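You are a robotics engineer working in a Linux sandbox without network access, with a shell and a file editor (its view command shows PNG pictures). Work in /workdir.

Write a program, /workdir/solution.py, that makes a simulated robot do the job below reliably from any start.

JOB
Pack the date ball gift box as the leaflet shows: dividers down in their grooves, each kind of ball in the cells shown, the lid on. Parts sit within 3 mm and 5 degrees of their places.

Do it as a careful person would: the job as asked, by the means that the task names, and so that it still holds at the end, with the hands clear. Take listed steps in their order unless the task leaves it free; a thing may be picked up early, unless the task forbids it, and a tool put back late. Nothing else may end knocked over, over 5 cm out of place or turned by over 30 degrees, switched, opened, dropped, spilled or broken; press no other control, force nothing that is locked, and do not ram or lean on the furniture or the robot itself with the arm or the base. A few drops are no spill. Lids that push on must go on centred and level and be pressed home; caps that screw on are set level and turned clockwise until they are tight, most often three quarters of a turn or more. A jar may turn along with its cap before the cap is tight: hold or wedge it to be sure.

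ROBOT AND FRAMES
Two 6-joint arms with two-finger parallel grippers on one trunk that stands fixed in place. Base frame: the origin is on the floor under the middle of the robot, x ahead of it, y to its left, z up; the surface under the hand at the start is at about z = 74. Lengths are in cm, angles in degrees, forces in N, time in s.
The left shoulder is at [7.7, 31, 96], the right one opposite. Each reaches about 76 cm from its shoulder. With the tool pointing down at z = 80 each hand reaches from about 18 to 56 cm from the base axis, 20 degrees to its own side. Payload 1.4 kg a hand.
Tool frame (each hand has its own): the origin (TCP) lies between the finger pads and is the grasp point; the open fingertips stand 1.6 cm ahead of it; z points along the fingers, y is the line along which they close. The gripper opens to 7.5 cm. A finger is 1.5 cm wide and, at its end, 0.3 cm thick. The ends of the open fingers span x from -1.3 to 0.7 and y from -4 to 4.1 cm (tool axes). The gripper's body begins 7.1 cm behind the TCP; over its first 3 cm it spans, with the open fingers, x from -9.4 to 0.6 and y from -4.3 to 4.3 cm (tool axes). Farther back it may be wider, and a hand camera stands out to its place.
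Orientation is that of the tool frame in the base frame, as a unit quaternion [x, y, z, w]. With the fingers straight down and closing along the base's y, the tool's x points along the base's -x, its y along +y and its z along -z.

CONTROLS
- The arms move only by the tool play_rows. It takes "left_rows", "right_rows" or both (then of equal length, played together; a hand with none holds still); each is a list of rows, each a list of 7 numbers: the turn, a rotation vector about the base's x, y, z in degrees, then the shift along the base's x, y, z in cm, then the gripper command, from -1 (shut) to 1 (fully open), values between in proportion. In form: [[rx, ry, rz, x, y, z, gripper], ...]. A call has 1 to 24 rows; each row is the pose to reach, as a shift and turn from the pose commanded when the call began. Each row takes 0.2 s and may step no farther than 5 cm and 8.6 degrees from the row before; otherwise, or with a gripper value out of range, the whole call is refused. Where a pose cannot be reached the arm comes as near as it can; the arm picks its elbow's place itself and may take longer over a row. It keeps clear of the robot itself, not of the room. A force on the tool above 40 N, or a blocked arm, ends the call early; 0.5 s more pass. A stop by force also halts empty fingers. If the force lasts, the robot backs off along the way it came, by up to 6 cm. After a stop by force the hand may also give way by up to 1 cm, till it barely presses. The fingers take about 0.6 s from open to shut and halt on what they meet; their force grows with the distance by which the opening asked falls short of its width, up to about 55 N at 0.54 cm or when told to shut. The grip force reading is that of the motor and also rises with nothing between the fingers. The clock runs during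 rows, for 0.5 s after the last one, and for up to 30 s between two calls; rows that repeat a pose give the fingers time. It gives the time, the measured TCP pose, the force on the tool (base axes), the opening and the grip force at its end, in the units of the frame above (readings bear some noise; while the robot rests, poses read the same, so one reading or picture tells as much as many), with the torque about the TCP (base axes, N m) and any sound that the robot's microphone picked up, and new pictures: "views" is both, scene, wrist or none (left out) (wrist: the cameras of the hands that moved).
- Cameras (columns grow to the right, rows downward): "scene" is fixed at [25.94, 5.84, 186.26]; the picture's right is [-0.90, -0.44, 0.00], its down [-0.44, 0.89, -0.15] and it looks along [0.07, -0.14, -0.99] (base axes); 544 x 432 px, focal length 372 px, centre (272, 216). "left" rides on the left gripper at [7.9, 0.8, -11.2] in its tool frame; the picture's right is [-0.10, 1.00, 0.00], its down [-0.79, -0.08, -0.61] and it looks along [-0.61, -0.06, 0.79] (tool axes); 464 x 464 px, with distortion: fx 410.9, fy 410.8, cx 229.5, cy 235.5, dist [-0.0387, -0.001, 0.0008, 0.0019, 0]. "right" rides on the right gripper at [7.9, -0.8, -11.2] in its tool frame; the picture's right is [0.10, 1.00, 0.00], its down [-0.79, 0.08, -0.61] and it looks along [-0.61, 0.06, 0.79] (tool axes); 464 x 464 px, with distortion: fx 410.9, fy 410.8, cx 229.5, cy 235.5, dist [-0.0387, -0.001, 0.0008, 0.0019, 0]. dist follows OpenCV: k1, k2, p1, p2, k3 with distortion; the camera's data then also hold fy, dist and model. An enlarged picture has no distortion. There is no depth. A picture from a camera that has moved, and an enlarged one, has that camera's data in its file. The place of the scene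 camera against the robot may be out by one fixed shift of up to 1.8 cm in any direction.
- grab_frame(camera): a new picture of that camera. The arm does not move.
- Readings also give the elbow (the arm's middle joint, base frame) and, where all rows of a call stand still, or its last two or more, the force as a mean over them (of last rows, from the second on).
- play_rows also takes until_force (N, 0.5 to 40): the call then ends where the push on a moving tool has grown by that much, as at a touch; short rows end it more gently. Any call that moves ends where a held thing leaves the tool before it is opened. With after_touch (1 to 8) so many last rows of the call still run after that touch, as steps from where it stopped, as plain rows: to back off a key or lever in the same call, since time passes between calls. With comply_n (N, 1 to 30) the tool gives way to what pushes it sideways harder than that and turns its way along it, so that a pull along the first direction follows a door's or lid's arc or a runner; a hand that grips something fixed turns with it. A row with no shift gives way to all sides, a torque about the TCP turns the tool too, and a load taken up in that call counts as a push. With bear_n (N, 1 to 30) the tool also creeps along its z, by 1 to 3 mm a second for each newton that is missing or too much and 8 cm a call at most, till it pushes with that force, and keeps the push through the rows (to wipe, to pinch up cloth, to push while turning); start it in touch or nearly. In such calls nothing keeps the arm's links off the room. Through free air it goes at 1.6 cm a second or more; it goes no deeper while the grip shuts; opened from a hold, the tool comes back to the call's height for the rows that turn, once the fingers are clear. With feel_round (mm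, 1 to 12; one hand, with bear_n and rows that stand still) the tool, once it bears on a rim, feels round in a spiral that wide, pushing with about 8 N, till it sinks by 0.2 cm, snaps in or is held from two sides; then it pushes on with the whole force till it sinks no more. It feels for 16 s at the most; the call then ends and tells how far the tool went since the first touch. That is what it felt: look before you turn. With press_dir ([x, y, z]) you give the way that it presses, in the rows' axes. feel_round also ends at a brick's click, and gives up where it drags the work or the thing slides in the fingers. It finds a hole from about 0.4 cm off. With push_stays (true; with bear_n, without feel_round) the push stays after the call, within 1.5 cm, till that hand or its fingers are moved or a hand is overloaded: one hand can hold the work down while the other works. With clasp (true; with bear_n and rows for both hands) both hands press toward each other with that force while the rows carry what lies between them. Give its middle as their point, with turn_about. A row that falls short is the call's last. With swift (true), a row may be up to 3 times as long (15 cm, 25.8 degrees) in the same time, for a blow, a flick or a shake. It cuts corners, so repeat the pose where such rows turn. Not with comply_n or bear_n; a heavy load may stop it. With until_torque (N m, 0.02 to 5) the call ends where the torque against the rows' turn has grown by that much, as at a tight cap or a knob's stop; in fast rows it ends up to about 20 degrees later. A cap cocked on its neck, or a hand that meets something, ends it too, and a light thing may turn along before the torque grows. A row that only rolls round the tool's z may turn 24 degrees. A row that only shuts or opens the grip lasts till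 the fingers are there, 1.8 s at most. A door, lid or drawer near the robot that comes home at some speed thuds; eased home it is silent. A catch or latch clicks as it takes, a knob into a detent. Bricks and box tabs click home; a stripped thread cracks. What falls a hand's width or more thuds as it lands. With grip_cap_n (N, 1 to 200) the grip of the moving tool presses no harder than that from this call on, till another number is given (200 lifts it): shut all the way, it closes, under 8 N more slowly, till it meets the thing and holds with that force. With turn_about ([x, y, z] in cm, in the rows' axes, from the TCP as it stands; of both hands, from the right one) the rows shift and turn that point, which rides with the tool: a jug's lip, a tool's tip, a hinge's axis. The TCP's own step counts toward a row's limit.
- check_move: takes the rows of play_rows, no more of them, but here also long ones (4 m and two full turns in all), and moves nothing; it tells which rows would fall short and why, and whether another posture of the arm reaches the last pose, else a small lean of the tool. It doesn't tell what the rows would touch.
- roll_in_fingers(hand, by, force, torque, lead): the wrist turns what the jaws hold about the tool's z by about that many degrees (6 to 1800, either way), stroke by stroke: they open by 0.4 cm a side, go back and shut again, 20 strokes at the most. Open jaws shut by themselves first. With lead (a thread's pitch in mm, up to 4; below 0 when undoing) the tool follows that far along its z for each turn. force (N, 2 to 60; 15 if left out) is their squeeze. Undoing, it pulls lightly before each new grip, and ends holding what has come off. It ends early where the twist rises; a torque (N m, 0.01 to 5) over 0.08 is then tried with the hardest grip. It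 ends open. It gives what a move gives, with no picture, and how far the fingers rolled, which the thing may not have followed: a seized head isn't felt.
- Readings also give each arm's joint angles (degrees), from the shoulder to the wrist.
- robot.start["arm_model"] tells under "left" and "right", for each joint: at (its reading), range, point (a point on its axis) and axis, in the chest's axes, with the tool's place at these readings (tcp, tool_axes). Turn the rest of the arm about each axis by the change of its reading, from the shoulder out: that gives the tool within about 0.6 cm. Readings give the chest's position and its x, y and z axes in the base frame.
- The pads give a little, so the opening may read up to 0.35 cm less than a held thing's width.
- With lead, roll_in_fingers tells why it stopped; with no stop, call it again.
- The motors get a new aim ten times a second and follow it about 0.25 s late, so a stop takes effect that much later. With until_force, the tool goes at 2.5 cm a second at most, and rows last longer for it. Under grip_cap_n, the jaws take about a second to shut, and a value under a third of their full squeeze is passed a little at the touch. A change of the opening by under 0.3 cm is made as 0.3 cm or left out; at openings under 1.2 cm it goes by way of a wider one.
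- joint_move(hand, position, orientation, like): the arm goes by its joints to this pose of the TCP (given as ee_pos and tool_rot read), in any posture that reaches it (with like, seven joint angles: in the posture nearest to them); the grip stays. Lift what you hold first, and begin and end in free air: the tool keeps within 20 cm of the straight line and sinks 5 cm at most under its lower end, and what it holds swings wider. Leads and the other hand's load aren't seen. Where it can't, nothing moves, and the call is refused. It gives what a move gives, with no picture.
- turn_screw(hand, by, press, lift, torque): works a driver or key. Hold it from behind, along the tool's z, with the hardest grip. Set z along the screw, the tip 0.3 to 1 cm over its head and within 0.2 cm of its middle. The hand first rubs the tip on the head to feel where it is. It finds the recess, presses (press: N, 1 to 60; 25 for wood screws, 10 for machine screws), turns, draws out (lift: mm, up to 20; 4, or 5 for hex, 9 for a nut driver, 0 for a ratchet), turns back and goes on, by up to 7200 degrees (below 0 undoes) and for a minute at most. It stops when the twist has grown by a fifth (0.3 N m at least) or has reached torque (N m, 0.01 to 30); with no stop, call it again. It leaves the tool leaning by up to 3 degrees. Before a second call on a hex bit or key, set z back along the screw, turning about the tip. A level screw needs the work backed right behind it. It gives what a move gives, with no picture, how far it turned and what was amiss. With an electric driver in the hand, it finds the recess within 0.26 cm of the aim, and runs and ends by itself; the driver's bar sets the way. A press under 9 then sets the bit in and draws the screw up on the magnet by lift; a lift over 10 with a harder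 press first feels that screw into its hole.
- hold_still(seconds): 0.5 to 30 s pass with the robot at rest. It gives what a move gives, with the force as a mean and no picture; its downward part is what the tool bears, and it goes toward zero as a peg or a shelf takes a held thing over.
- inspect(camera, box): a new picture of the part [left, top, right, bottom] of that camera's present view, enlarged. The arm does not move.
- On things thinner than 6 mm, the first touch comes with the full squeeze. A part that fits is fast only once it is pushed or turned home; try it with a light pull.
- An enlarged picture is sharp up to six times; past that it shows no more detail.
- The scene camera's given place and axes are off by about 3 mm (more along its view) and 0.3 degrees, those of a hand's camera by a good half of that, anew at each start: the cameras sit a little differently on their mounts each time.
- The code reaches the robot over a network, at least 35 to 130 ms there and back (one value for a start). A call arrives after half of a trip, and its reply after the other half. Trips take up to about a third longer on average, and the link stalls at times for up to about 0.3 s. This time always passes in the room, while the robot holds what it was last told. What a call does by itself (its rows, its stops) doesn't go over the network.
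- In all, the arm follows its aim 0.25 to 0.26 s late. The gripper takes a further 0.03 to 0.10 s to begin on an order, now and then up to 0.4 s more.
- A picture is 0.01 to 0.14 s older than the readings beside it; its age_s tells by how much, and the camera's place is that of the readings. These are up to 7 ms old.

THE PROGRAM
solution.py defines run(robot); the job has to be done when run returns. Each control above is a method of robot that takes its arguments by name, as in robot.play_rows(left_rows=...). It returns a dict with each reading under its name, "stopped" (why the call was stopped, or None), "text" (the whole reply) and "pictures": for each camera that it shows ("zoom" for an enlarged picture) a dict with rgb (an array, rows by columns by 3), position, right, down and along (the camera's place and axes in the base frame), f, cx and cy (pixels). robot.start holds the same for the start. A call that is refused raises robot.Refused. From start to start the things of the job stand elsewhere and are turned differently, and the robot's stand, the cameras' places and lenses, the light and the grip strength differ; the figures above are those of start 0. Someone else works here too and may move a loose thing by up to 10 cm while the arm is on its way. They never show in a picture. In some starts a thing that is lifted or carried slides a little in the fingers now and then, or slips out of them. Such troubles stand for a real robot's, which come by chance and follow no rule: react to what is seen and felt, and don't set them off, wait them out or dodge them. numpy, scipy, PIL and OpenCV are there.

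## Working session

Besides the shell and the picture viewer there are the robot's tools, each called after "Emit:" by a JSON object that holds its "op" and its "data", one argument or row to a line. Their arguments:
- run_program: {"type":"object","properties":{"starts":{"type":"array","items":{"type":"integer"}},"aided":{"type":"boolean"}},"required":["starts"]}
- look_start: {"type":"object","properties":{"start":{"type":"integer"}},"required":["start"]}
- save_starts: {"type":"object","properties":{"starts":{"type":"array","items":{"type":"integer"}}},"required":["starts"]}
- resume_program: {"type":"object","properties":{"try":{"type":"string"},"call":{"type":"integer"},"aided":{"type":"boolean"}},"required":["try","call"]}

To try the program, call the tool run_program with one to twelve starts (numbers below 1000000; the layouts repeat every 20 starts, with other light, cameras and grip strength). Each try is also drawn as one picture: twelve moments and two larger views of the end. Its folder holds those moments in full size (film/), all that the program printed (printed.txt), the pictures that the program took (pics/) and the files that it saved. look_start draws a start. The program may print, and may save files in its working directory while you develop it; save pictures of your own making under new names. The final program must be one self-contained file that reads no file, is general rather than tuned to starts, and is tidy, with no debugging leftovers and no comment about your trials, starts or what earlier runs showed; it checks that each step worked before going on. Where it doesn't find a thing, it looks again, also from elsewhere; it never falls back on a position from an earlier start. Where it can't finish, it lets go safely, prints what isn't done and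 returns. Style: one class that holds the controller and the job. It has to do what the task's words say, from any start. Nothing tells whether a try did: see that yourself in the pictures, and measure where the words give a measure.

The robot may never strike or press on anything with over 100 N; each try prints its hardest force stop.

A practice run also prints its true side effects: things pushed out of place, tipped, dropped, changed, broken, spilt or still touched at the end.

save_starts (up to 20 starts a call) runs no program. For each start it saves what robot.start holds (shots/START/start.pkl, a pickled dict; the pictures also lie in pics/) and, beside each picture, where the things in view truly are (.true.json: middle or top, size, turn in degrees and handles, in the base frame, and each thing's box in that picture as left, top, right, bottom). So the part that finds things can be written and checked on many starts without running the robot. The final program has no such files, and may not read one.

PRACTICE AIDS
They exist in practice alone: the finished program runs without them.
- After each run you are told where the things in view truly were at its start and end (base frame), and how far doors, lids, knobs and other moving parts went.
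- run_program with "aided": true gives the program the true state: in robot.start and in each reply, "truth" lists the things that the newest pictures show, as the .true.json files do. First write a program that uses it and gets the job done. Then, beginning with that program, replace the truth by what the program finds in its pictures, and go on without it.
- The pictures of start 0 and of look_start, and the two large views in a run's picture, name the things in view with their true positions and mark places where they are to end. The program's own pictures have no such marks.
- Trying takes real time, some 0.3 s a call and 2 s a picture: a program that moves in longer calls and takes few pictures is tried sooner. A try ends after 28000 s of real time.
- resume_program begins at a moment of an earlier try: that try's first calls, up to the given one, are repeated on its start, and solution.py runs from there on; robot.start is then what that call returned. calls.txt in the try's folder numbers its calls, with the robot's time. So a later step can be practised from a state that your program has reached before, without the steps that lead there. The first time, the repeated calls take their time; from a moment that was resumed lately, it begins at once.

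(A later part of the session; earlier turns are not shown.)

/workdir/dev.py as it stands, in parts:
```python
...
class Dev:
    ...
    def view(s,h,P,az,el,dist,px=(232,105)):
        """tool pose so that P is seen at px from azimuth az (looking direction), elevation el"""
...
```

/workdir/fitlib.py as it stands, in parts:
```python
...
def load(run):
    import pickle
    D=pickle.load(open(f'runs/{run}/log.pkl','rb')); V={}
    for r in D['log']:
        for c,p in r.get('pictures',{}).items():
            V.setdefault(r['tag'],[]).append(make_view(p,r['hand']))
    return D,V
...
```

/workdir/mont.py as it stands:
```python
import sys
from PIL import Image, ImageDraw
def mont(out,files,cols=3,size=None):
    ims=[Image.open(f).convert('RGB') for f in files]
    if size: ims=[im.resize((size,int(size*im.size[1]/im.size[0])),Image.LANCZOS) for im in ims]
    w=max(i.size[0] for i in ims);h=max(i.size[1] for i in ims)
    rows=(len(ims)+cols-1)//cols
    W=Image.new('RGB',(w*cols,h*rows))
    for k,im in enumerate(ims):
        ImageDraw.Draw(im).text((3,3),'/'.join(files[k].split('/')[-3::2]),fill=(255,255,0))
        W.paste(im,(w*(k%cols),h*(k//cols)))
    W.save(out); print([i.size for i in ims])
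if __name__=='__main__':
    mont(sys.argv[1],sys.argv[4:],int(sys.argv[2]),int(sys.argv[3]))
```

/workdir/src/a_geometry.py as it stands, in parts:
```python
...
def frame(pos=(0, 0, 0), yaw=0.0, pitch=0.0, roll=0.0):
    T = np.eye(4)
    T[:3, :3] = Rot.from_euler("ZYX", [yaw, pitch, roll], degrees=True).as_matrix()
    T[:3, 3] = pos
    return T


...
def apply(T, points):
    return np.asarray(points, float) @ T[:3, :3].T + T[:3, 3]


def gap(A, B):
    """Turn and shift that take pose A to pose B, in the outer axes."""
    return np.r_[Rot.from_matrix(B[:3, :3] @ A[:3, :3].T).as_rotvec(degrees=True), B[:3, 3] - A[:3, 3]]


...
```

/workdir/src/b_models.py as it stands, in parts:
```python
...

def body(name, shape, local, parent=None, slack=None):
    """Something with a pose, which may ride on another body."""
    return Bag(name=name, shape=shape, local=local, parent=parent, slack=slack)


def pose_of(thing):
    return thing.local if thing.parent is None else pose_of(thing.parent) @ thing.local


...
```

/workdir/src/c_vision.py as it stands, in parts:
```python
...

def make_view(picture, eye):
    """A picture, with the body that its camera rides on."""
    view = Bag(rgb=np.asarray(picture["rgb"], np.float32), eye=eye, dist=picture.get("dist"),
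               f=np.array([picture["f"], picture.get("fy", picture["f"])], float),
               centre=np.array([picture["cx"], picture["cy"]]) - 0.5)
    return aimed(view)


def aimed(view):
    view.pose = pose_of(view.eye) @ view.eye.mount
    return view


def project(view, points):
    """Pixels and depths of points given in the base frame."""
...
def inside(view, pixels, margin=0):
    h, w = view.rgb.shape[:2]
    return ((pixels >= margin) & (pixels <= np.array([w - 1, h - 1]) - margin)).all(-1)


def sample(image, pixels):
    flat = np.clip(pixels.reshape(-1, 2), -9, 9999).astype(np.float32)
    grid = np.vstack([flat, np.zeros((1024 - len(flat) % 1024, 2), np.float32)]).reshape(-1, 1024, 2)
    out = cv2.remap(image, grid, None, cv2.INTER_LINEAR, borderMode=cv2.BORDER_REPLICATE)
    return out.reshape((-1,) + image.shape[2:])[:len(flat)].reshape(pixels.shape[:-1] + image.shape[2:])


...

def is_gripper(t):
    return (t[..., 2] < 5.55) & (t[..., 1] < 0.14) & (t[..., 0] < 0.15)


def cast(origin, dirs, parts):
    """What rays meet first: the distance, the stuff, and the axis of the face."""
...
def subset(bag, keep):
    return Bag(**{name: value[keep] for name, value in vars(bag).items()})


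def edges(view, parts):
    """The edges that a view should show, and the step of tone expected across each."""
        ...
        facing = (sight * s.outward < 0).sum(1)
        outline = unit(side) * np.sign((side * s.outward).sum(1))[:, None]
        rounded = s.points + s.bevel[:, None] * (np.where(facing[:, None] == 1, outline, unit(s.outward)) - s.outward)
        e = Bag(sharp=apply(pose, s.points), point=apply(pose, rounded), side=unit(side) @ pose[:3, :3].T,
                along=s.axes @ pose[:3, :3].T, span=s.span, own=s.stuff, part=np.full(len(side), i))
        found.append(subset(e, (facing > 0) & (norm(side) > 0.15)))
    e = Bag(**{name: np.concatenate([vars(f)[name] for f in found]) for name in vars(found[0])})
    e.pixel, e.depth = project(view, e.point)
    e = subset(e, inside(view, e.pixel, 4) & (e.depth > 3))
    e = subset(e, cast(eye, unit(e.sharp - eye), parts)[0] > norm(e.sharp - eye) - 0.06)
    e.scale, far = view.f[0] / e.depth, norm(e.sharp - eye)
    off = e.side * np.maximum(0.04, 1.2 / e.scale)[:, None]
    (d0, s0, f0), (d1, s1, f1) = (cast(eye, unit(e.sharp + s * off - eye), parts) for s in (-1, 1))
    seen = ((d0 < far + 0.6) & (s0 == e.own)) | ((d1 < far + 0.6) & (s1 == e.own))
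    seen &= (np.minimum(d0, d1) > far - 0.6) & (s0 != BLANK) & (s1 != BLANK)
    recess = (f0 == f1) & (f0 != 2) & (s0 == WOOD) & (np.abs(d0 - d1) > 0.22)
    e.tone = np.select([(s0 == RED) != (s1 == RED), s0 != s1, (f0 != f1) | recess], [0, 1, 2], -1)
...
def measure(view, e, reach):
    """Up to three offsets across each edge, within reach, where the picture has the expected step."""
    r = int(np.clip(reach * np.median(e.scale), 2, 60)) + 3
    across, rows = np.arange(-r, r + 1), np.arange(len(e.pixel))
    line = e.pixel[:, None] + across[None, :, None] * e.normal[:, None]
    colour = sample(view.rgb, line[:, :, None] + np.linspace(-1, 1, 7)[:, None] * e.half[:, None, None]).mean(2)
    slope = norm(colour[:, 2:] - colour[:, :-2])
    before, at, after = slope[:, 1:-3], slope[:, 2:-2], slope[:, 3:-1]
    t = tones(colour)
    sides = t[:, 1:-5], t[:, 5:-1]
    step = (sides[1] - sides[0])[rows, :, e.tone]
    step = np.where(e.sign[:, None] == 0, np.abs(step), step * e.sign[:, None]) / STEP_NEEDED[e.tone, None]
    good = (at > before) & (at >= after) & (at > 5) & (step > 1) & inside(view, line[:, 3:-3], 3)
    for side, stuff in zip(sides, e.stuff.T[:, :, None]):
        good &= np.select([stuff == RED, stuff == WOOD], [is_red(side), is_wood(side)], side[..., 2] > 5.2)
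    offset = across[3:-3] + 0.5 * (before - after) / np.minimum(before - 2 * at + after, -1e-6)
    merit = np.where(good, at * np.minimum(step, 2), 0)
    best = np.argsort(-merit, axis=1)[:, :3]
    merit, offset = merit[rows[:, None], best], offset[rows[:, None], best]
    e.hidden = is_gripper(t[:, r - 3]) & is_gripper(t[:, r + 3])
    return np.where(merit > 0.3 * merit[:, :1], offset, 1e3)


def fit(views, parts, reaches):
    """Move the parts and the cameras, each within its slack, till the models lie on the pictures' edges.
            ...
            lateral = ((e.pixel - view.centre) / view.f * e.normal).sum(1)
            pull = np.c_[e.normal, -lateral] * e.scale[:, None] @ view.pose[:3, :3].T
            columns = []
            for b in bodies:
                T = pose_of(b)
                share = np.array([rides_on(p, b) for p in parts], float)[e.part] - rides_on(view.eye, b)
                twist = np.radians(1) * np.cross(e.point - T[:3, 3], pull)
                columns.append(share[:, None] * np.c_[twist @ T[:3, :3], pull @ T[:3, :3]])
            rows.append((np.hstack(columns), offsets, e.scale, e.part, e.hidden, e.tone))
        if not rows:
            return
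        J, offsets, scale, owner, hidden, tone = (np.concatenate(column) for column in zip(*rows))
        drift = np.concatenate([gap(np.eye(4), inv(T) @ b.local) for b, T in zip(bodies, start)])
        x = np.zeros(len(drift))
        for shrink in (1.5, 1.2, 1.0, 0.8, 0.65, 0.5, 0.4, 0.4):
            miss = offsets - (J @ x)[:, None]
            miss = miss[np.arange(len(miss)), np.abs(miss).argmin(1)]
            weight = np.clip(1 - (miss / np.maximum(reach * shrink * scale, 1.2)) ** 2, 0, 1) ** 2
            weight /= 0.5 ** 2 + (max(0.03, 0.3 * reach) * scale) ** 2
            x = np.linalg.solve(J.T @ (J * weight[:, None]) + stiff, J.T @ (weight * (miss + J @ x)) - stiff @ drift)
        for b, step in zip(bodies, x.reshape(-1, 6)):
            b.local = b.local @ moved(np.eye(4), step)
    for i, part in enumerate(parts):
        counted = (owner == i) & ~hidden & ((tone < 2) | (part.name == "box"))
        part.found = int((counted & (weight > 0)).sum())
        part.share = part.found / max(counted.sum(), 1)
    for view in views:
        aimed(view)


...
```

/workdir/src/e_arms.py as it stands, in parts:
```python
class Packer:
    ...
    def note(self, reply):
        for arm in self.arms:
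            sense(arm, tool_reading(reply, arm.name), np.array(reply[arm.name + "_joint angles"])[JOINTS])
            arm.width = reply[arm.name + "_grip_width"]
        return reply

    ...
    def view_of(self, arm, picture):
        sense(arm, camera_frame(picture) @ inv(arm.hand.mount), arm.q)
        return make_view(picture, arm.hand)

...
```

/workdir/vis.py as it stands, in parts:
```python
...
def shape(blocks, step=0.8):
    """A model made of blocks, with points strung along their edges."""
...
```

```bash
cd /workdir; cat runs/008_start2/dev.txt
```

```text
  l c1 dq[-50.84   8.8   -9.45   0.9    0.2  -50.72] err[-0.04 -0.23  0.42  0.01  1.13  0.08] xyz[-0.37  0.12  0.01] F [-1.3 -2.4 -1.6]
  r c2 dq[-25.69   4.   -14.46   9.64  -1.22 -26.04] err[-0.02  0.16  0.12  0.28 -0.1  -0.02] xyz[-0.1   0.12 -0.11] F [-1.7  2.1 -1.5]
  r c5 dq[ 92.48  16.38 -15.2   -7.65   6.91  92.13] err[ 0.01 -0.36  0.34 -0.18  0.05 -0.12] xyz[-0.04 -0.06  0.08] F [-2.9 -5.3 -1.2]
 fit001 c6 0.0s box:386/0.88 r[-1.83 -0.87  0.12  0.04  0.68 -0.23]
== checkpoint 6
== set_divider 0
  l c7 dq[ 86.04 -40.09  51.66 -44.82   6.89  55.2 ] err[ 0.02  0.38  0.23 -0.2  -0.25  0.03] xyz[-0.08 -0.04 -0.26] F [-0.1 -0.5  2.2]
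 fit002 c8 0.0s box:242/0.57 l[-0.79 -2.96  2.28 -2.33  0.57  0.41]
 fit003 c8 0.0s box:219/0.47 l[-0.8  -2.72 -0.65 -1.19 -0.24  0.57]
 fit004 c8 0.0s box:379/0.89 l[-1.14 -2.8   1.88 -2.28  0.08  0.45]
  r c9 dq[-44.94 -22.54  28.72  -9.84  -7.34 -40.81] err[-0.18  0.4  -0.21 -0.1  -0.28 -0.31] xyz[ 0.14 -0.02 -0.1 ] F [-1.6  0.7 -0.7]
 fit005 c10 0.1s rack:86/0.72 long :58/0.60 short:28/0.67 short:23/0.77 short:41/0.82 short:23/0.77 short:30/0.79 r[-0.2  -0.77  0.68 -0.22 -0.05 -0.06]
  r c11 dq[  8.66  33.17 -10.05 -13.27  -0.56  13.01] err[ 0.13 -0.14 -0.01 -0.63  0.05  0.23] xyz[0.28 0.15 0.04] F [-3.9 -1.6  0.6]
 fit006 c12 0.1s rack:45/0.71 long :44/1.00 short:17/0.49 short:22/0.49 short:20/0.59 short:0/0.00 short:0/0.00 r[ 0.13  0.2  -0.06  0.25 -0.22  0.08]
  r c13 dq[ 0.26  3.24  3.84 -6.73 -0.28  0.3 ] err[-0.    0.17 -0.11  0.38 -0.25  0.03] xyz[-0.15  0.04 -0.03] F [ 0.2 -1.3  1.1]
 fit007 c14 0.0s rack:30/0.65 long :30/0.97 short:12/0.43 short:24/0.56 short:4/0.36 short:0/0.00 short:0/0.00 r[ 0.06 -0.07  0.01  0.04  0.    0.01]
  r c16 dq[-0.   -4.44 -2.68  7.12 -0.   -0.  ] err[-0.04  0.66 -0.35  0.2   0.08 -0.05] xyz[-0.02 -0.06 -0.27] F [ 0.4 -0.3 -2.2]
 fit008 c17 0.0s long :24/0.80 rack:27/0.51 short:17/0.41 short:23/0.52 short:18/0.58 short:0/0.00 short:0/0.00 r[ 0.2   0.08  0.1  -0.02  0.03 -0.06]
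  r c18 dq[ 31.64  11.98 -23.16   9.94   0.24 -58.73] err[ 0.05 -0.   -0.16 -0.04  0.56 -0.01] xyz[ 0.16 -0.01  0.08] F [0.2 0.5 2. ]
 fit009 c20 0.1s box:403/0.63 long :109/0.62 r[ 1.93 -0.14 -0.64  0.58  0.26  1.01] l[ 0.12  0.04  0.09 -0.2  -0.09  0.11]
  r c21 dq[-0.19  0.72  4.6  -4.07 -1.1  -0.56] err[-0.   -0.19  0.13 -0.13  0.03 -0.01] xyz[0.03 0.02 0.08] F [0.3 0.9 1.6]
 fit010 c23 0.1s box:331/0.66 long :152/0.84 r[-1.39  1.36  0.16 -0.05  0.06  0.03] l[-0.1  -0.04 -0.11  0.05  0.02 -0.07]
hover [ 0.12 -0.04  0.32  0.12  0.02  0.34]
  r c24 dq[ 0.    0.44  0.   -0.16  0.13  0.1 ] err[ 0.12 -0.17  0.28 -0.31  0.14  0.19] xyz[-0.04  0.05  0.01] F [-1.9 -1.5  1.2]
 fit011 c26 0.1s box:342/0.66 long :148/0.80 r[-0.05  0.94 -0.01  0.05  0.01 -0.06] l[-0.01 -0.01 -0.   -0.01 -0.   -0.  ]
hover [ 0.04 -0.04  0.03  0.04 -0.1  -0.02]
  r c27 dq[ 0.    0.    0.    0.14 -0.13 -0.14] err[ 0.05 -0.07  0.14  0.07 -0.27 -0.02] xyz[-0.14  0.02 -0.  ] F [-0.6 -0.4 -0.5]
 fit012 c29 0.1s box:343/0.67 long :136/0.74 r[ 0.15  0.03 -0.14  0.1  -0.01 -0.04] l[-0.01  0.   -0.01 -0.02  0.   -0.01]
hover [ 0.01 -0.    0.03  0.01 -0.04 -0.03]
  r c30 dq[ 0.    0.93  0.71 -1.63  0.    0.  ] err[ 0.11 -0.92  0.02  0.74  0.07 -0.03] xyz[-0.08  0.01  0.69] F [-0.1  0.4  3.9]
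 fit013 c32 0.1s box:344/0.66 long :143/0.77 r[ 0.06  0.39  0.1  -0.07 -0.01  0.07] l[ 0.01 -0.02  0.02  0.    0.   -0.  ]
plunge [-0.08  0.    2.28 -0.08  0.08  2.13]
  r c33 dq[-0.07  2.51  1.67 -4.43 -0.2   0.07] err[ 0.09 -1.54 -1.19  3.01  0.15 -0.03] xyz[-0.05 -0.02  1.68] F [ 1.1  2.2 10.9]
 fit014 c35 0.1s box:379/0.66 long :137/0.78 r[-0.37  0.81  0.01 -0.    0.11 -0.01] l[ 0.01  0.02  0.06 -0.02 -0.03  0.01]
home [-0.12 -0.02  2.28 -0.2   0.12  0.15]
  r c37 dq[ 0.   -4.47 -3.86  8.33  0.    0.  ] err[ 0.07  0.29  0.19 -0.24  0.1   0.07] xyz[-0.07 -0.03 -0.28] F [-0.8  0.  -3. ]
 fit015 c39 0.1s box:387/0.60 long :37/0.22 r[ 0.61  3.43 -0.3   0.73  0.26  0.15] l[-0.01 -0.   -0.06 -0.12 -0.04 -0.03]
left at [-0.06 -0.06  1.   -0.12  0.11 -0.85]
== checkpoint 39
== set_divider 1
 !! 40 play_rows None ['left hand out of reach, approached as far as the arm can: row 7 (row 7: the arm would meet the other arm; short by 0.4 cm and 2.0 degrees)']
  l c40 dq[-10.56  32.92 -26.65   2.05 -29.8  -47.17] err[ 0.67 -6.26  6.87 -2.94  3.84  8.36] xyz[-1.86  1.41 -0.13] F [-3.7  2.7 -1.3]
 fit016 c41 0.0s box:70/0.30 long :26/0.39 l[ 2.07 -3.98 -0.36 -0.79 -1.06 -0.14]
 fit017 c41 0.0s box:100/0.40 long :46/0.69 l[-0.54 -5.95 -0.76 -1.91  0.29  0.21]
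 fit018 c41 0.0s box:75/0.36 long :40/0.73 l[ 0.17 -2.77  0.05 -0.61 -0.66 -0.3 ]
 fit019 c41 0.1s box:96/0.39 long :51/0.74 l[ 0.14 -4.26  3.3  -2.31  0.03  0.45]
 fit020 c41 0.1s box:47/0.20 long :48/0.66 l[ 1.4  -2.32  2.79 -1.96  0.54  1.28]
 fit021 c41 0.0s box:71/0.31 long :15/0.23 l[ 1.   -3.42  3.56 -1.4  -0.71 -0.37]
left lost
  r c42 dq[-41.68 -44.22  29.71   4.88   1.02  43.22] err[-0.18 -0.39  0.12  0.16 -0.18 -0.25] xyz[-0.12 -0.06  0.13] F [3.  1.2 1.2]
 fit022 c43 0.1s rack:86/0.72 short:22/0.49 short:21/0.70 short:23/0.70 short:30/0.79 short:25/0.83 r[-0.27 -0.16  0.06  0.23  0.21 -0.05]
  r c44 dq[  6.67  32.76  -7.98 -15.16   0.3   12.02] err[ 0.07 -0.07  0.12  0.01  0.04  0.09] xyz[-0.06  0.03  0.  ] F [-4.2 -1.   0.6]
 fit023 c45 0.0s rack:35/0.55 short:24/0.75 short:16/0.47 short:23/0.51 short:22/0.59 short:0/0.00 r[ 0.28  0.16  0.04  0.13 -0.16  0.12]
  r c46 dq[ 0.14  3.68  3.13 -7.14 -0.26  0.13] err[-0.03  0.13 -0.07  0.1   0.06  0.16] xyz[-0.02 -0.03 -0.05] F [ 0.6 -0.2  1. ]
 fit024 c47 0.0s rack:20/0.50 short:26/0.87 short:12/0.46 short:24/0.56 short:5/0.42 short:0/0.00 r[-0.05 -0.07 -0.06  0.03  0.01  0.01]
  r c49 dq[-0.   -4.53 -2.69  7.21 -0.   -0.  ] err[-0.08  0.14  0.07 -0.1  -0.03 -0.08] xyz[-0.03 -0.05 -0.11] F [ 0.1 -0.8 -1.6]
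 fit025 c50 0.0s short:22/0.73 rack:35/0.59 short:21/0.49 short:24/0.55 short:23/0.66 short:0/0.00 r[ 0.03 -0.04  0.22  0.02 -0.03 -0.12]
  r c51 dq[ 25.2   -6.58  11.56 -10.29   3.49  23.98] err[ 0.07  0.23 -0.37  0.43 -0.35 -0.07] xyz[-0.08  0.11  0.02] F [-0.4 -0.4  2.8]
 fit026 c53 0.1s box:226/0.56 long :39/0.34 short:55/0.74 r[-1.25 -6.66 -0.35 -0.96 -0.22 -1.06] l[ 1.05 -0.19  1.86 -0.34 -0.52 -0.16]
  r c54 dq[-2.45  6.57 -7.14  3.48 -3.88 -2.19] err[ 0.24 -1.57 -0.79  4.41 -0.08  0.13] xyz[-0.88 -0.34  1.43] F [-5.9 -2.4  7.2]
 fit027 c56 0.1s box:258/0.65 long :44/0.37 short:50/0.72 r[ 0.15 -0.21  0.25 -0.01  0.06  0.01] l[ 0.36 -1.98  0.23 -0.57 -0.04  0.14]
hover [-1.14 -0.48  1.76 -1.14 -0.43  1.79]
  r c57 dq[-0.5   2.69  0.   -4.25  0.    0.  ] err[ 0.22 -2.03 -0.33  4.25 -0.5  -0.02] xyz[-1.02 -0.3   1.58] F [-5.1 -2.2 12.3]
 fit028 c59 0.1s box:287/0.74 long :52/0.44 short:56/0.79 r[ 0.32 -1.98  1.02 -0.28 -0.19 -0.31] l[-1.1   1.58 -1.81  1.    0.57 -0.15]
hover [-0.81 -0.53  1.31 -0.82 -0.48  1.77]
  r c60 dq[-1.79  2.53  0.   -3.57 -3.43  0.  ] err[-0.15 -1.65 -0.35  3.74 -0.85 -0.03] xyz[-0.81 -0.3   1.39] F [-2.8 -1.8 13.9]
 fit029 c62 0.1s box:317/0.80 long :63/0.52 short:55/0.76 r[ 0.08  0.43 -0.15  0.    0.04  0.03] l[ 0.07  0.18 -0.07  0.07 -0.01  0.06]
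hover [-0.8  -0.23  1.15 -0.83 -0.61  1.92]
  r c63 dq[ 0.    2.33  0.   -3.51  0.   -1.85] err[ 0.11 -1.98 -0.39  3.75 -0.07 -0.1 ] xyz[-0.7  -0.31  1.54] F [-3.2 -2.7 14.8]
 fit030 c65 0.1s box:335/0.87 long :84/0.70 short:55/0.79 r[ 0.6   0.66 -0.07  0.08 -0.06  0.04] l[ 0.11  0.01 -0.05 -0.01 -0.    0.05]
hover [-0.78 -0.43  1.11 -0.81 -0.51  1.9 ]
  r c66 dq[-2.12  2.66  0.   -3.44 -4.25  0.  ] err[-0.25 -1.76 -0.63  4.06 -1.08  0.07] xyz[-0.71 -0.21  1.63] F [-4.5 -3.1 14.3]
 fit031 c68 0.1s box:329/0.84 long :83/0.70 short:57/0.83 r[-0.34  0.32 -0.39  0.04  0.03  0.13] l[ 0.   -0.02 -0.01 -0.01 -0.01 -0.01]
hover [-0.81  0.01  1.53 -0.83 -0.63  1.71]
  r c69 dq[ 0.    2.35  0.   -3.63  0.18 -3.47] err[-0.13 -0.53 -0.98  4.15 -1.11 -0.14] xyz[-0.88 -0.21  1.05] F [-3.8 -1.1 12.9]
  r c70 dq[ 0.    1.17  0.6  -1.77 -0.    0.  ] err[-0.05 -0.53 -0.66  2.06 -0.79  0.17] xyz[-0.29  0.07  0.77] F [-2.6 -0.7 13.4]
 fit032 c72 0.1s box:308/0.83 long :63/0.61 short:21/0.28 r[ 0.15 -0.01  0.03 -0.01  0.07  0.04] l[ 0.28  0.61  0.17  0.09 -0.06  0.24]
plunge [-1.09 -0.11  2.98 -1.09 -0.15  3.09]
  r c73 dq[ 1.65  9.48 -8.63  3.24  4.97  2.  ] err[-0.48 -2.08 -1.72  7.3  -3.36  0.27] xyz[-1.2   0.09  2.96] F [-2.3 -3.2 20.4]
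 fit033 c75 0.1s box:292/0.79 long :53/0.52 short:13/0.17 r[ 0.35  0.59 -0.1  -0.   -0.06  0.21] l[-0.5  -0.48 -0.12 -0.06  0.08 -0.29]
home [-1.37  0.08  2.24 -1.4  -0.21  1.54]
  r c77 dq[ 0.   -5.27 -2.99  8.26 -0.    0.  ] err[-0.07  1.74  0.38 -0.71  0.05  0.05] xyz[-0.27 -0.21 -1.19] F [ 0.4  0.3 -1.6]
 fit034 c79 0.1s box:273/0.61 long :58/0.55 short:3/0.04 r[ 0.15 -0.19  0.23  0.07  0.06 -0.41] l[-0.27  0.01 -0.19 -0.01 -0.28 -0.05]
left at [-1.51 -0.14  0.44 -1.54 -0.38 -0.22]
== checkpoint 79
== set_divider 2
  l c80 dq[ -9.11   2.52  -3.49   7.2   -7.35 -16.54] err[ 0.04  1.24 -1.21  0.45 -1.12 -0.62] xyz[ 0.22 -0.43  0.01] F [-3.6  0.  -1.4]
 fit035 c81 0.1s box:105/0.41 long :38/0.70 short:12/0.21 l[ 1.25 -0.08 -0.83  0.37  0.2   0.21]
 fit036 c81 0.1s box:100/0.40 long :36/0.65 short:10/0.18 l[ 1.27 -0.38 -0.77  0.21  1.3   0.14]
 fit037 c81 0.1s box:117/0.50 long :20/0.38 short:0/0.00 l[-0.13 -0.15 -0.12 -0.01  0.39 -0.17]
 fit038 c81 0.1s box:107/0.42 long :37/0.71 short:8/0.14 l[ 0.82 -0.24  0.33  0.11 -0.41  0.06]
 fit039 c81 0.1s box:102/0.40 long :37/0.67 short:13/0.23 l[ 0.93 -0.49  0.43  0.01  0.73  0.03]
 fit040 c81 0.1s box:148/0.61 long :22/0.40 short:0/0.00 l[ 0.28 -0.22  0.04 -0.04  0.16 -0.08]
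left lost
  r c82 dq[-26.42 -41.68  19.33  -2.21   9.54 -31.25] err[-0.02  0.74  0.49 -0.51  0.73  0.26] xyz[ 0.01 -0.2  -0.56] F [3.8 0.9 1.4]
 fit041 c83 0.1s rack:84/0.82 short:21/0.70 short:33/0.77 short:27/0.79 short:26/0.81 r[-0.26  0.1  -0.16  0.29  0.15  0.01]
  r c84 dq[  1.89  29.57  -4.96 -16.45  -1.49   6.78] err[-0.04  2.17  0.13 -0.24  0.97 -0.08] xyz[-0.53 -0.35 -1.32] F [-3.5  0.2  0.7]
 fit042 c85 0.1s rack:45/0.71 short:26/0.87 short:13/0.45 short:24/0.56 short:23/0.64 r[ 0.41 -0.15  0.12  0.06 -0.14  0.1 ]
  r c86 dq[ 0.38  1.85  2.6  -6.49 -0.84  0.52] err[-0.09  1.4  -0.12  0.73  0.6  -0.14] xyz[-0.65 -0.29 -0.71] F [-1.5 -0.6  3.9]
 fit043 c87 0.0s rack:29/0.63 short:28/0.97 short:12/0.60 short:22/0.67 short:5/0.31 r[-0.02  0.04 -0.01  0.05  0.01  0.03]
  r c89 dq[-0.   -4.73 -2.49  7.22 -0.   -0.  ] err[ 0.05  0.36  0.14 -0.48  0.11  0.05] xyz[ 0.02  0.   -0.29] F [-0.4  0.5 -1.6]
 fit044 c90 0.0s short:22/0.73 rack:56/0.70 short:19/0.53 short:26/0.59 short:22/0.69 r[ 0.21 -0.04  0.02  0.01  0.02 -0.11]
  r c91 dq[ 32.42   6.16 -12.51   6.48  -1.05  31.43] err[ 0.23  1.16  0.26 -0.17  0.18  0.13] xyz[-0.38 -0.15 -0.85] F [ 0.9 -0.5  0.9]
 fit045 c93 0.1s box:215/0.48 long :67/0.52 short:11/0.15 short:35/0.59 r[-2.44 -3.34 -0.58  0.05  0.06 -0.56] l[ 0.46 -0.08  0.16 -0.01  0.44  0.05]
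  r c94 dq[-0.12  0.9   1.35 -3.62 -0.07 -0.08] err[-0.08 -0.67 -0.88  2.36 -0.   -0.29] xyz[-0.17 -0.22  0.89] F [2.  1.6 9.7]
 fit046 c96 0.1s box:221/0.52 long :66/0.51 short:10/0.14 short:42/0.66 r[-2.31 -3.62 -0.35 -0.02  0.12 -0.51] l[ 0.3  -0.17  0.08 -0.03  0.17 -0.01]
hover [-0.23 -0.11  1.51 -0.23 -0.24  1.37]
  r c97 dq[ 0.    2.01  0.   -2.06  0.   -0.82] err[ 0.11 -1.56 -0.63  2.38  0.14 -0.  ] xyz[-0.16 -0.08  1.37] F [-3.5 -1.8 10.8]
 fit047 c99 0.1s box:223/0.53 long :64/0.50 short:10/0.14 short:35/0.57 r[ 0.19 -0.33  0.02 -0.03 -0.04  0.02] l[-0.03 -0.04 -0.   -0.01  0.01 -0.02]
hover [-0.18 -0.2   1.49 -0.18 -0.19  1.34]
  r c100 dq[ 0.    1.97  0.   -1.95  0.    0.  ] err[ 0.04 -1.45 -0.73  2.53  0.08 -0.08] xyz[-0.16 -0.12  1.35] F [-2.8 -3.  11. ]
 fit048 c102 0.1s box:225/0.53 long :64/0.48 short:9/0.13 short:34/0.59 r[ 0.08 -0.07  0.03 -0.01  0.    0.03] l[ 0.03  0.01  0.01  0.01 -0.    0.01]
hover [-0.15 -0.18  1.52 -0.16 -0.19  1.3 ]
  r c103 dq[ 0.    1.96  0.   -1.89  0.    0.  ] err[ 0.   -1.4  -0.75  2.44 -0.   -0.03] xyz[-0.13 -0.1   1.33] F [-3.7 -3.3 12.9]
 fit049 c105 0.1s box:237/0.55 long :61/0.47 short:9/0.13 short:34/0.61 r[ 0.06 -0.65 -0.29 -0.06 -0.04  0.07] l[0.02 0.03 0.01 0.02 0.01 0.01]
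hover [-0.11 -0.18  1.52 -0.11 -0.25  1.21]
  r c106 dq[ 0.    1.9   0.   -1.85 -0.21 -0.43] err[ 0.09 -1.29 -0.98  2.61  0.1   0.  ] xyz[-0.12 -0.06  1.35] F [-3.9 -3.  14.5]
 fit050 c108 0.1s box:240/0.56 long :66/0.50 short:11/0.15 short:34/0.59 r[-0.11  0.04 -0.12  0.03 -0.11  0.03] l[-0.01 -0.04 -0.   -0.01  0.02 -0.02]
hover [-0.07 -0.25  1.5  -0.08 -0.28  1.14]
  r c109 dq[ 0.21  1.81  0.   -1.82  0.    0.  ] err[-0.07 -1.2  -0.93  2.61  0.08 -0.02] xyz[-0.1  -0.16  1.28] F [-3.  -2.7 14.4]
  r c110 dq[-0.    0.98  0.71 -1.69 -0.   -0.  ] err[-0.03 -1.   -0.62  1.63  0.   -0.03] xyz[-0.   -0.03  0.98] F [-1.6 -0.8 15.9]
 fit051 c112 0.1s box:242/0.56 long :65/0.50 short:13/0.19 short:36/0.63 r[0.24 0.21 0.03 0.02 0.01 0.07] l[-0.02  0.01  0.01 -0.    0.01  0.01]
plunge [-0.06 -0.23  3.92 -0.07 -0.25  3.51]
  r c113 dq[ -0.21   1.12   8.27 -13.52  -0.87   0.15] err[-1.04 -2.31 -1.99  5.51 -2.12  0.01] xyz[-0.09 -0.19  2.61] F [ 4.4 -1.4 23.9]
 fit052 c115 0.1s box:207/0.51 long :55/0.48 short:14/0.19 short:28/0.49 r[-0.17  1.26 -0.14  0.15 -0.04  0.12] l[ 0.18  0.73  0.07  0.13 -0.04  0.16]
home [ 0.04 -0.24  2.42  0.03 -0.35  2.09]
 !! 116 play_rows stopped in row 1 (right hand): the force on the tool passed its limit at 64 N (the readings are from after the stop); the commanded pose is now the measured one ['stops so far: 1, the hardest at 64 N', 'stopped in row 1 (right hand): the force on the tool passed its limit at 64 N (the readings are from after the stop); the commanded pose is now the measured one']
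  r c117 dq[ 0.   -5.04 -3.59  8.63 -0.    0.  ] err[ 0.06  1.97  0.84 -1.77  0.17  0.13] xyz[-0.19 -0.14 -1.67] F [-0.3 -0.2 -2.6]
 fit053 c119 0.1s box:201/0.47 long :56/0.55 short:18/0.20 short:14/0.19 r[ 0.38  0.47  0.53 -0.12  0.09 -0.3 ] l[-0.49  0.5  -0.27  0.16 -0.61 -0.1 ]
left at [-0.3  -0.22  1.43 -0.32 -0.3   0.91]
```

```bash
cd /workdir && python3 mont.py v/m.png 2 928 runs/008_start2/fit0{09,12,13,14,15,30}.jpg
```

```text
[(928, 464), (928, 464), (928, 464), (928, 464), (928, 464), (928, 464)]
```

View /workdir/v/m.png

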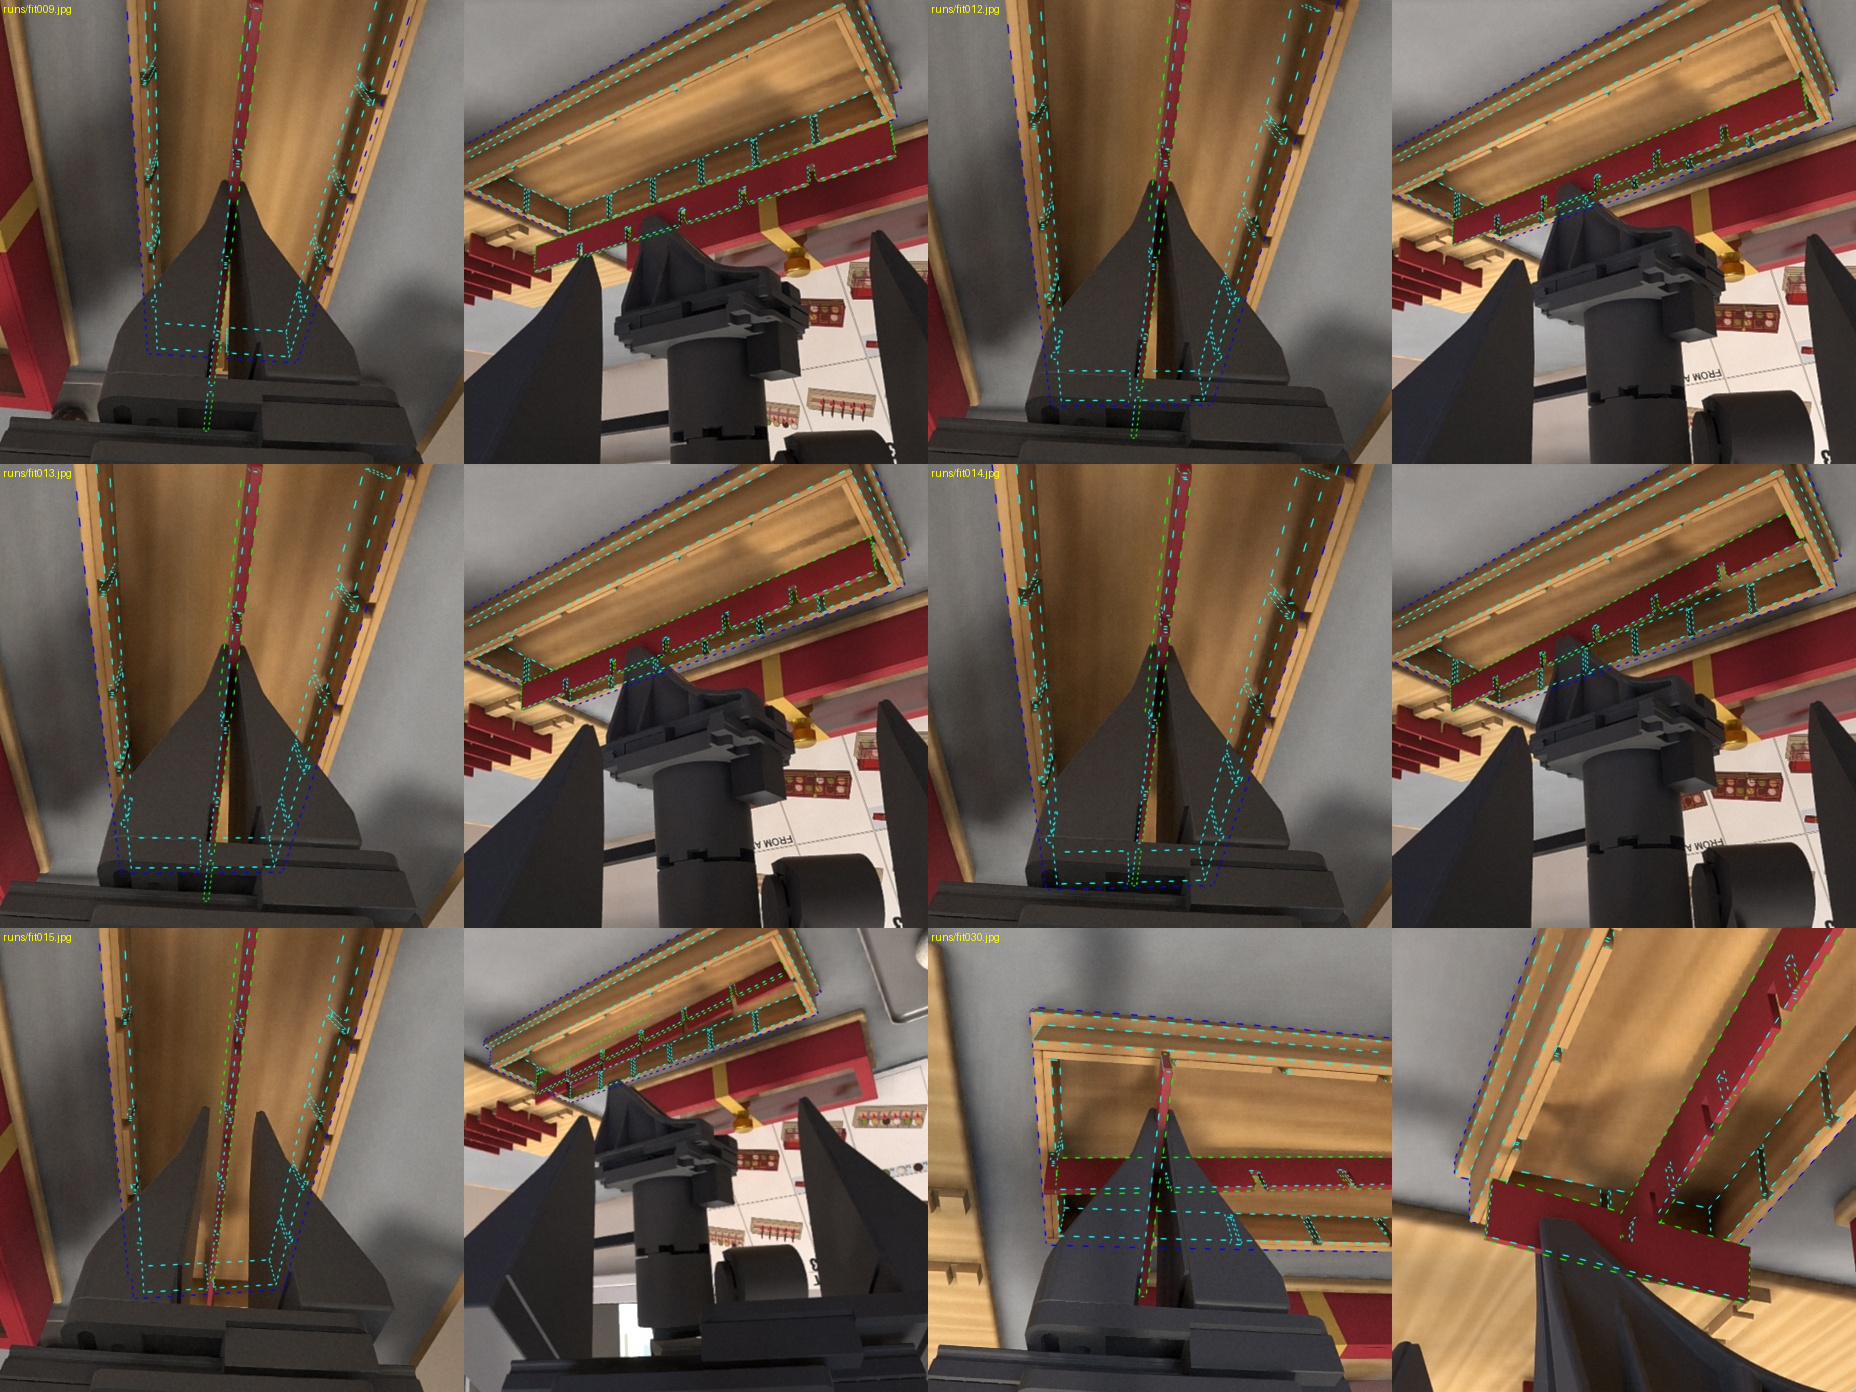

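```bash
cd /workdir && cat > lib.py <<'E'
import sys,time,pickle,json,glob,copy
for f in sorted(glob.glob('/workdir/src/[a-d]*.py')): exec(open(f).read())
np.set_printoptions(precision=2,suppress=True,linewidth=170)
def draw(view, parts, k=1):
    im = cv2.resize(view.rgb.astype(np.uint8), None, fx=k, fy=k, interpolation=cv2.INTER_CUBIC)
    e = edges(aimed(view), parts)
    for p, h, t in zip(e.pixel, e.half, e.tone):
        a, b = ((p - 0.5 * h + .5) * k - .5) * 16, ((p + 0.5 * h + .5) * k - .5) * 16
        cv2.line(im, tuple(a.astype(int)), tuple(b.astype(int)), [(0, 255, 0), (0, 0, 255), (0, 255, 255)][t], 1, cv2.LINE_AA, 4)
    return im
def loadfit(run,n):
    views,parts,reaches,a,k=pickle.load(open(glob.glob(f'/workdir/runs/{run:03d}_*/fit{n:03d}.pkl')[0],'rb'))
    for v in views: v.rgb=v.rgb.astype(np.float32)
    return views,parts,reaches
def save(ims,cols=3,out='/workdir/v/m.png',scale=1):
    h=max(i.shape[0] for i in ims);w=max(i.shape[1] for i in ims);rows=-(-len(ims)//cols)
    W=np.zeros((h*rows,w*cols,3),np.uint8)
    for k,i in enumerate(ims): W[h*(k//cols):h*(k//cols)+i.shape[0],w*(k%cols):w*(k%cols)+i.shape[1]]=np.clip(i,0,255) if i.ndim==3 else i[...,None]
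    if scale!=1: W=cv2.resize(W,None,fx=scale,fy=scale,interpolation=cv2.INTER_AREA)
    cv2.imwrite(out,W[...,::-1])
E
cat > t1.py <<'E'
from lib import *
# rectify onto planes of the tool frame: inner face of each finger (x-z), from own view and the watcher's view
def rect(view,hand,y,lab):
    xs=np.arange(3,-11,-0.025); zs=np.arange(-11,3,0.025)
    X,Z=np.meshgrid(xs,zs); P=np.stack([X,np.full_like(X,y),Z],-1)
    px,_=project(aimed(view),apply(pose_of(hand),P))
    im=np.clip((sample(view.rgb,px)/255)**0.6*255,0,255).astype(np.uint8).copy()
    for x in range(3,-11,-1):
        for z in range(-11,3):
            cv2.circle(im,(int((3-x)*40),int((z+11)*40)),2 if x and z else 3,(0,255,0) if x and z else (255,0,0),-1)
    return im
v,p,_=loadfit(8,5); a=rect(v[0],v[0].eye,3.75,'')
b=rect(v[0],v[0].eye,-3.75,'')
v,p,_=loadfit(8,12); c=rect(v[1],v[0].eye,0.3,'')
save([a,b,c])
E
python3 t1.py
```

```text
(no output)
```

View /workdir/v/m.png

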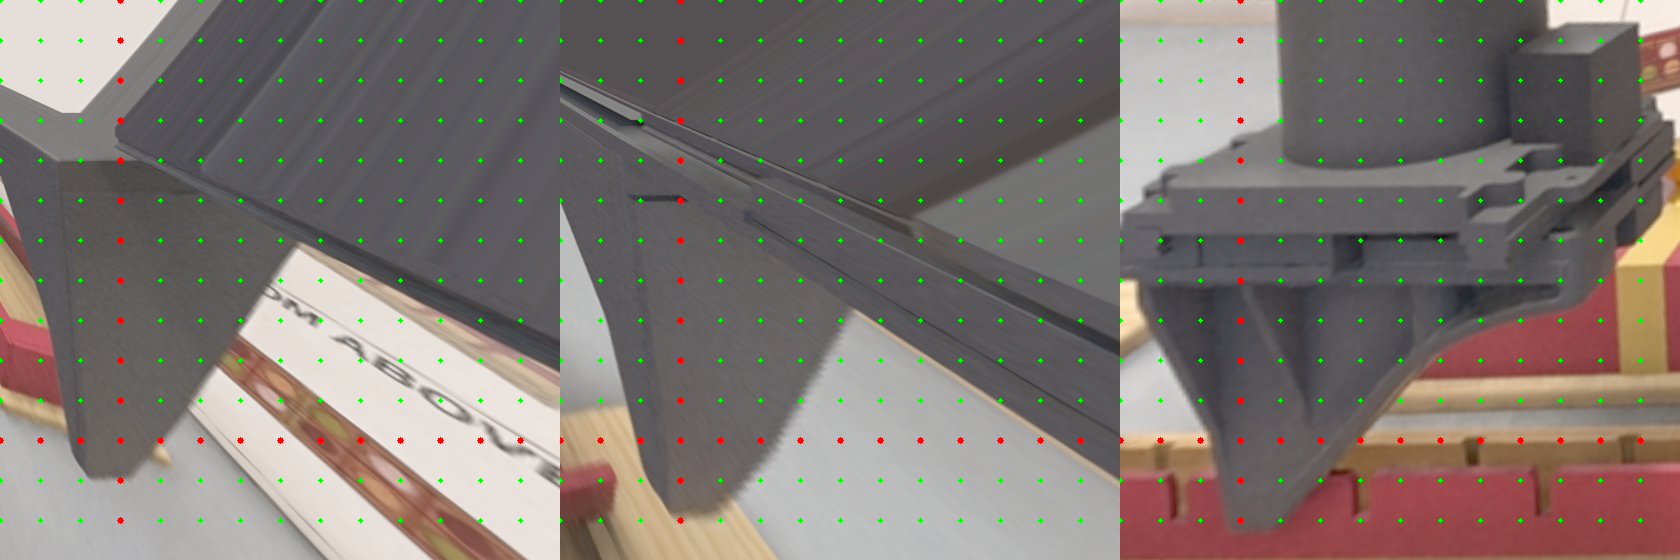

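```bash
cd /workdir && python3 - <<'E'
p='/workdir/src/c_vision.py'; s=open(p).read()
s=s.replace('''def make_view(picture, eye):
    """A picture, with the body that its camera rides on."""
    view = Bag(rgb=np.asarray(picture["rgb"], np.float32), eye=eye, dist=picture.get("dist"),''','''def make_view(picture, eye, hands=()):
    """A picture, with the body that its camera rides on and the hands that may block its sight."""
    view = Bag(rgb=np.asarray(picture["rgb"], np.float32), eye=eye, hands=hands, dist=picture.get("dist"),''')
s=s.replace('''    view.pose = pose_of(view.eye) @ view.eye.mount
    return view
''','''    """Bring the camera's pose and the mask of the grippers up to date."""
    view.pose = pose_of(view.eye) @ view.eye.mount
    view.blind = np.zeros(view.rgb.shape[:2], np.uint8)
    for hand in view.hands:
        for corners in gripper_hulls(hand.width, hand is view.eye):
            pixels, depth = project(view, apply(hand.local, corners))
            if depth.min() > 1:
                cv2.fillConvexPoly(view.blind, cv2.convexHull(pixels.astype(np.int32)), 255)
    return view
''')
s=s.replace('''def is_gripper(t):
    return (t[..., 2] < 5.55) & (t[..., 1] < 0.14) & (t[..., 0] < 0.15)


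''','')
s=s.replace('''    e = subset(e, inside(view, e.pixel, 4) & (e.depth > 3))''','''    e = subset(e, inside(view, e.pixel, 4) & (e.depth > 3) & (sample(view.blind, e.pixel) == 0))''')
s=s.replace('''(step > 1) & inside(view, line[:, 3:-3], 3)
''','''(step > 1) & inside(view, line[:, 3:-3], 3)
    good &= sample(view.blind, line[:, 3:-3]) == 0
''')
s=s.replace('''    e.hidden = is_gripper(t[:, r - 3]) & is_gripper(t[:, r + 3])
''','')
s=s.replace("e.part, e.hidden, e.tone))","e.part, e.tone))").replace("owner, hidden, tone =","owner, tone =").replace("(owner == i) & ~hidden & (","(owner == i) & (")
open(p,'w').write(s)
p='/workdir/src/b_models.py'; s=open(p).read()
s=s.replace('''def body(name''','''def gripper_hulls(width, own):
    """Corners of convex pieces that cover a gripper, in its tool frame."""
    sections = [(1.9, -1.0, 0.8, 0.5), (-1.6, -3.0, 1.1, 1.15), (-5.2, -5.4, 1.5, 2.8), (-7.1, -9.4, 1.6, 3.1)]
    hulls = [[(x, s * (width / 2 + y), z) for z, front, back, thick in pair for x in (front, back) for y in (-0.2, thick)]
             for s in (-1, 1) for pair in zip(sections, sections[1:])]
    hulls.append(list(product((-9.4, -0.5 if own else 1.6), (-5.2, 5.2), (-6.6, -10.2))))
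    return hulls if own else hulls + [list(product((-8, -1), (-3.5, 3.5), (-10, -22))),
                                      list(product((-1, 10), (-3, 3), (-9, -14)))]


def body(name''')
open(p,'w').write(s)
p='/workdir/src/e_arms.py'; s=open(p).read()
s=s.replace("return make_view(picture, arm.hand)","return make_view(picture, arm.hand, [a.hand for a in self.arms])")
s=s.replace("arm.width = reply","arm.hand.width = reply")
open(p,'w').write(s)
E
cat > t1.py <<'E'
from lib import *
def show(v,parts):
    im=draw(v,parts); im[v.blind>0]=im[v.blind>0]*0.7+np.array([0,0,70]); return im
v,p,reaches=loadfit(8,9)
v[0].eye.width=0.3; v[1].eye.width=7.5
for x in v: x.hands=[v[0].eye,v[1].eye]
ims=[show(aimed(x),p) for x in v]
h0=v[0].eye.local; d0=p[1].local
for r in reaches:
    fit(v,p,[r]); print(r,[(q.found,round(q.share,2)) for q in p],gap(h0,v[0].eye.local),gap(d0,p[1].local))
    if r in(1.6,0.15): ims+=[show(x,p) for x in v]
save(ims,3)
E
python3 t1.py
```

```text
1.6 [(62, np.float64(0.79)), (92, np.float64(0.67))] [-0.25 -0.43 -0.37  0.36  0.42  0.61] [ 0.02 -0.11  0.07 -0.2  -0.    0.1 ]
1.0 [(65, np.float64(0.81)), (103, np.float64(0.76))] [-0.7  -1.39 -0.52  0.35  0.45  0.99] [ 0.1  -0.52  0.16 -0.23  0.01  0.39]
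0.5 [(60, np.float64(0.76)), (104, np.float64(0.76))] [-0.74 -2.87 -0.64  0.22  0.46  1.26] [ 0.28 -0.5   0.24 -0.24 -0.    0.55]
0.25 [(345, np.float64(0.59)), (87, np.float64(0.63))] [ 1.21 -1.71 -0.71  0.4   0.31  1.18] [ 0.37  1.29  0.12 -0.29  0.02  0.83]
0.15 [(359, np.float64(0.62)), (86, np.float64(0.61))] [ 1.99 -0.18 -0.73  0.56  0.24  1.11] [ 1.2   1.65 -0.08 -0.31  0.02  0.94]
```

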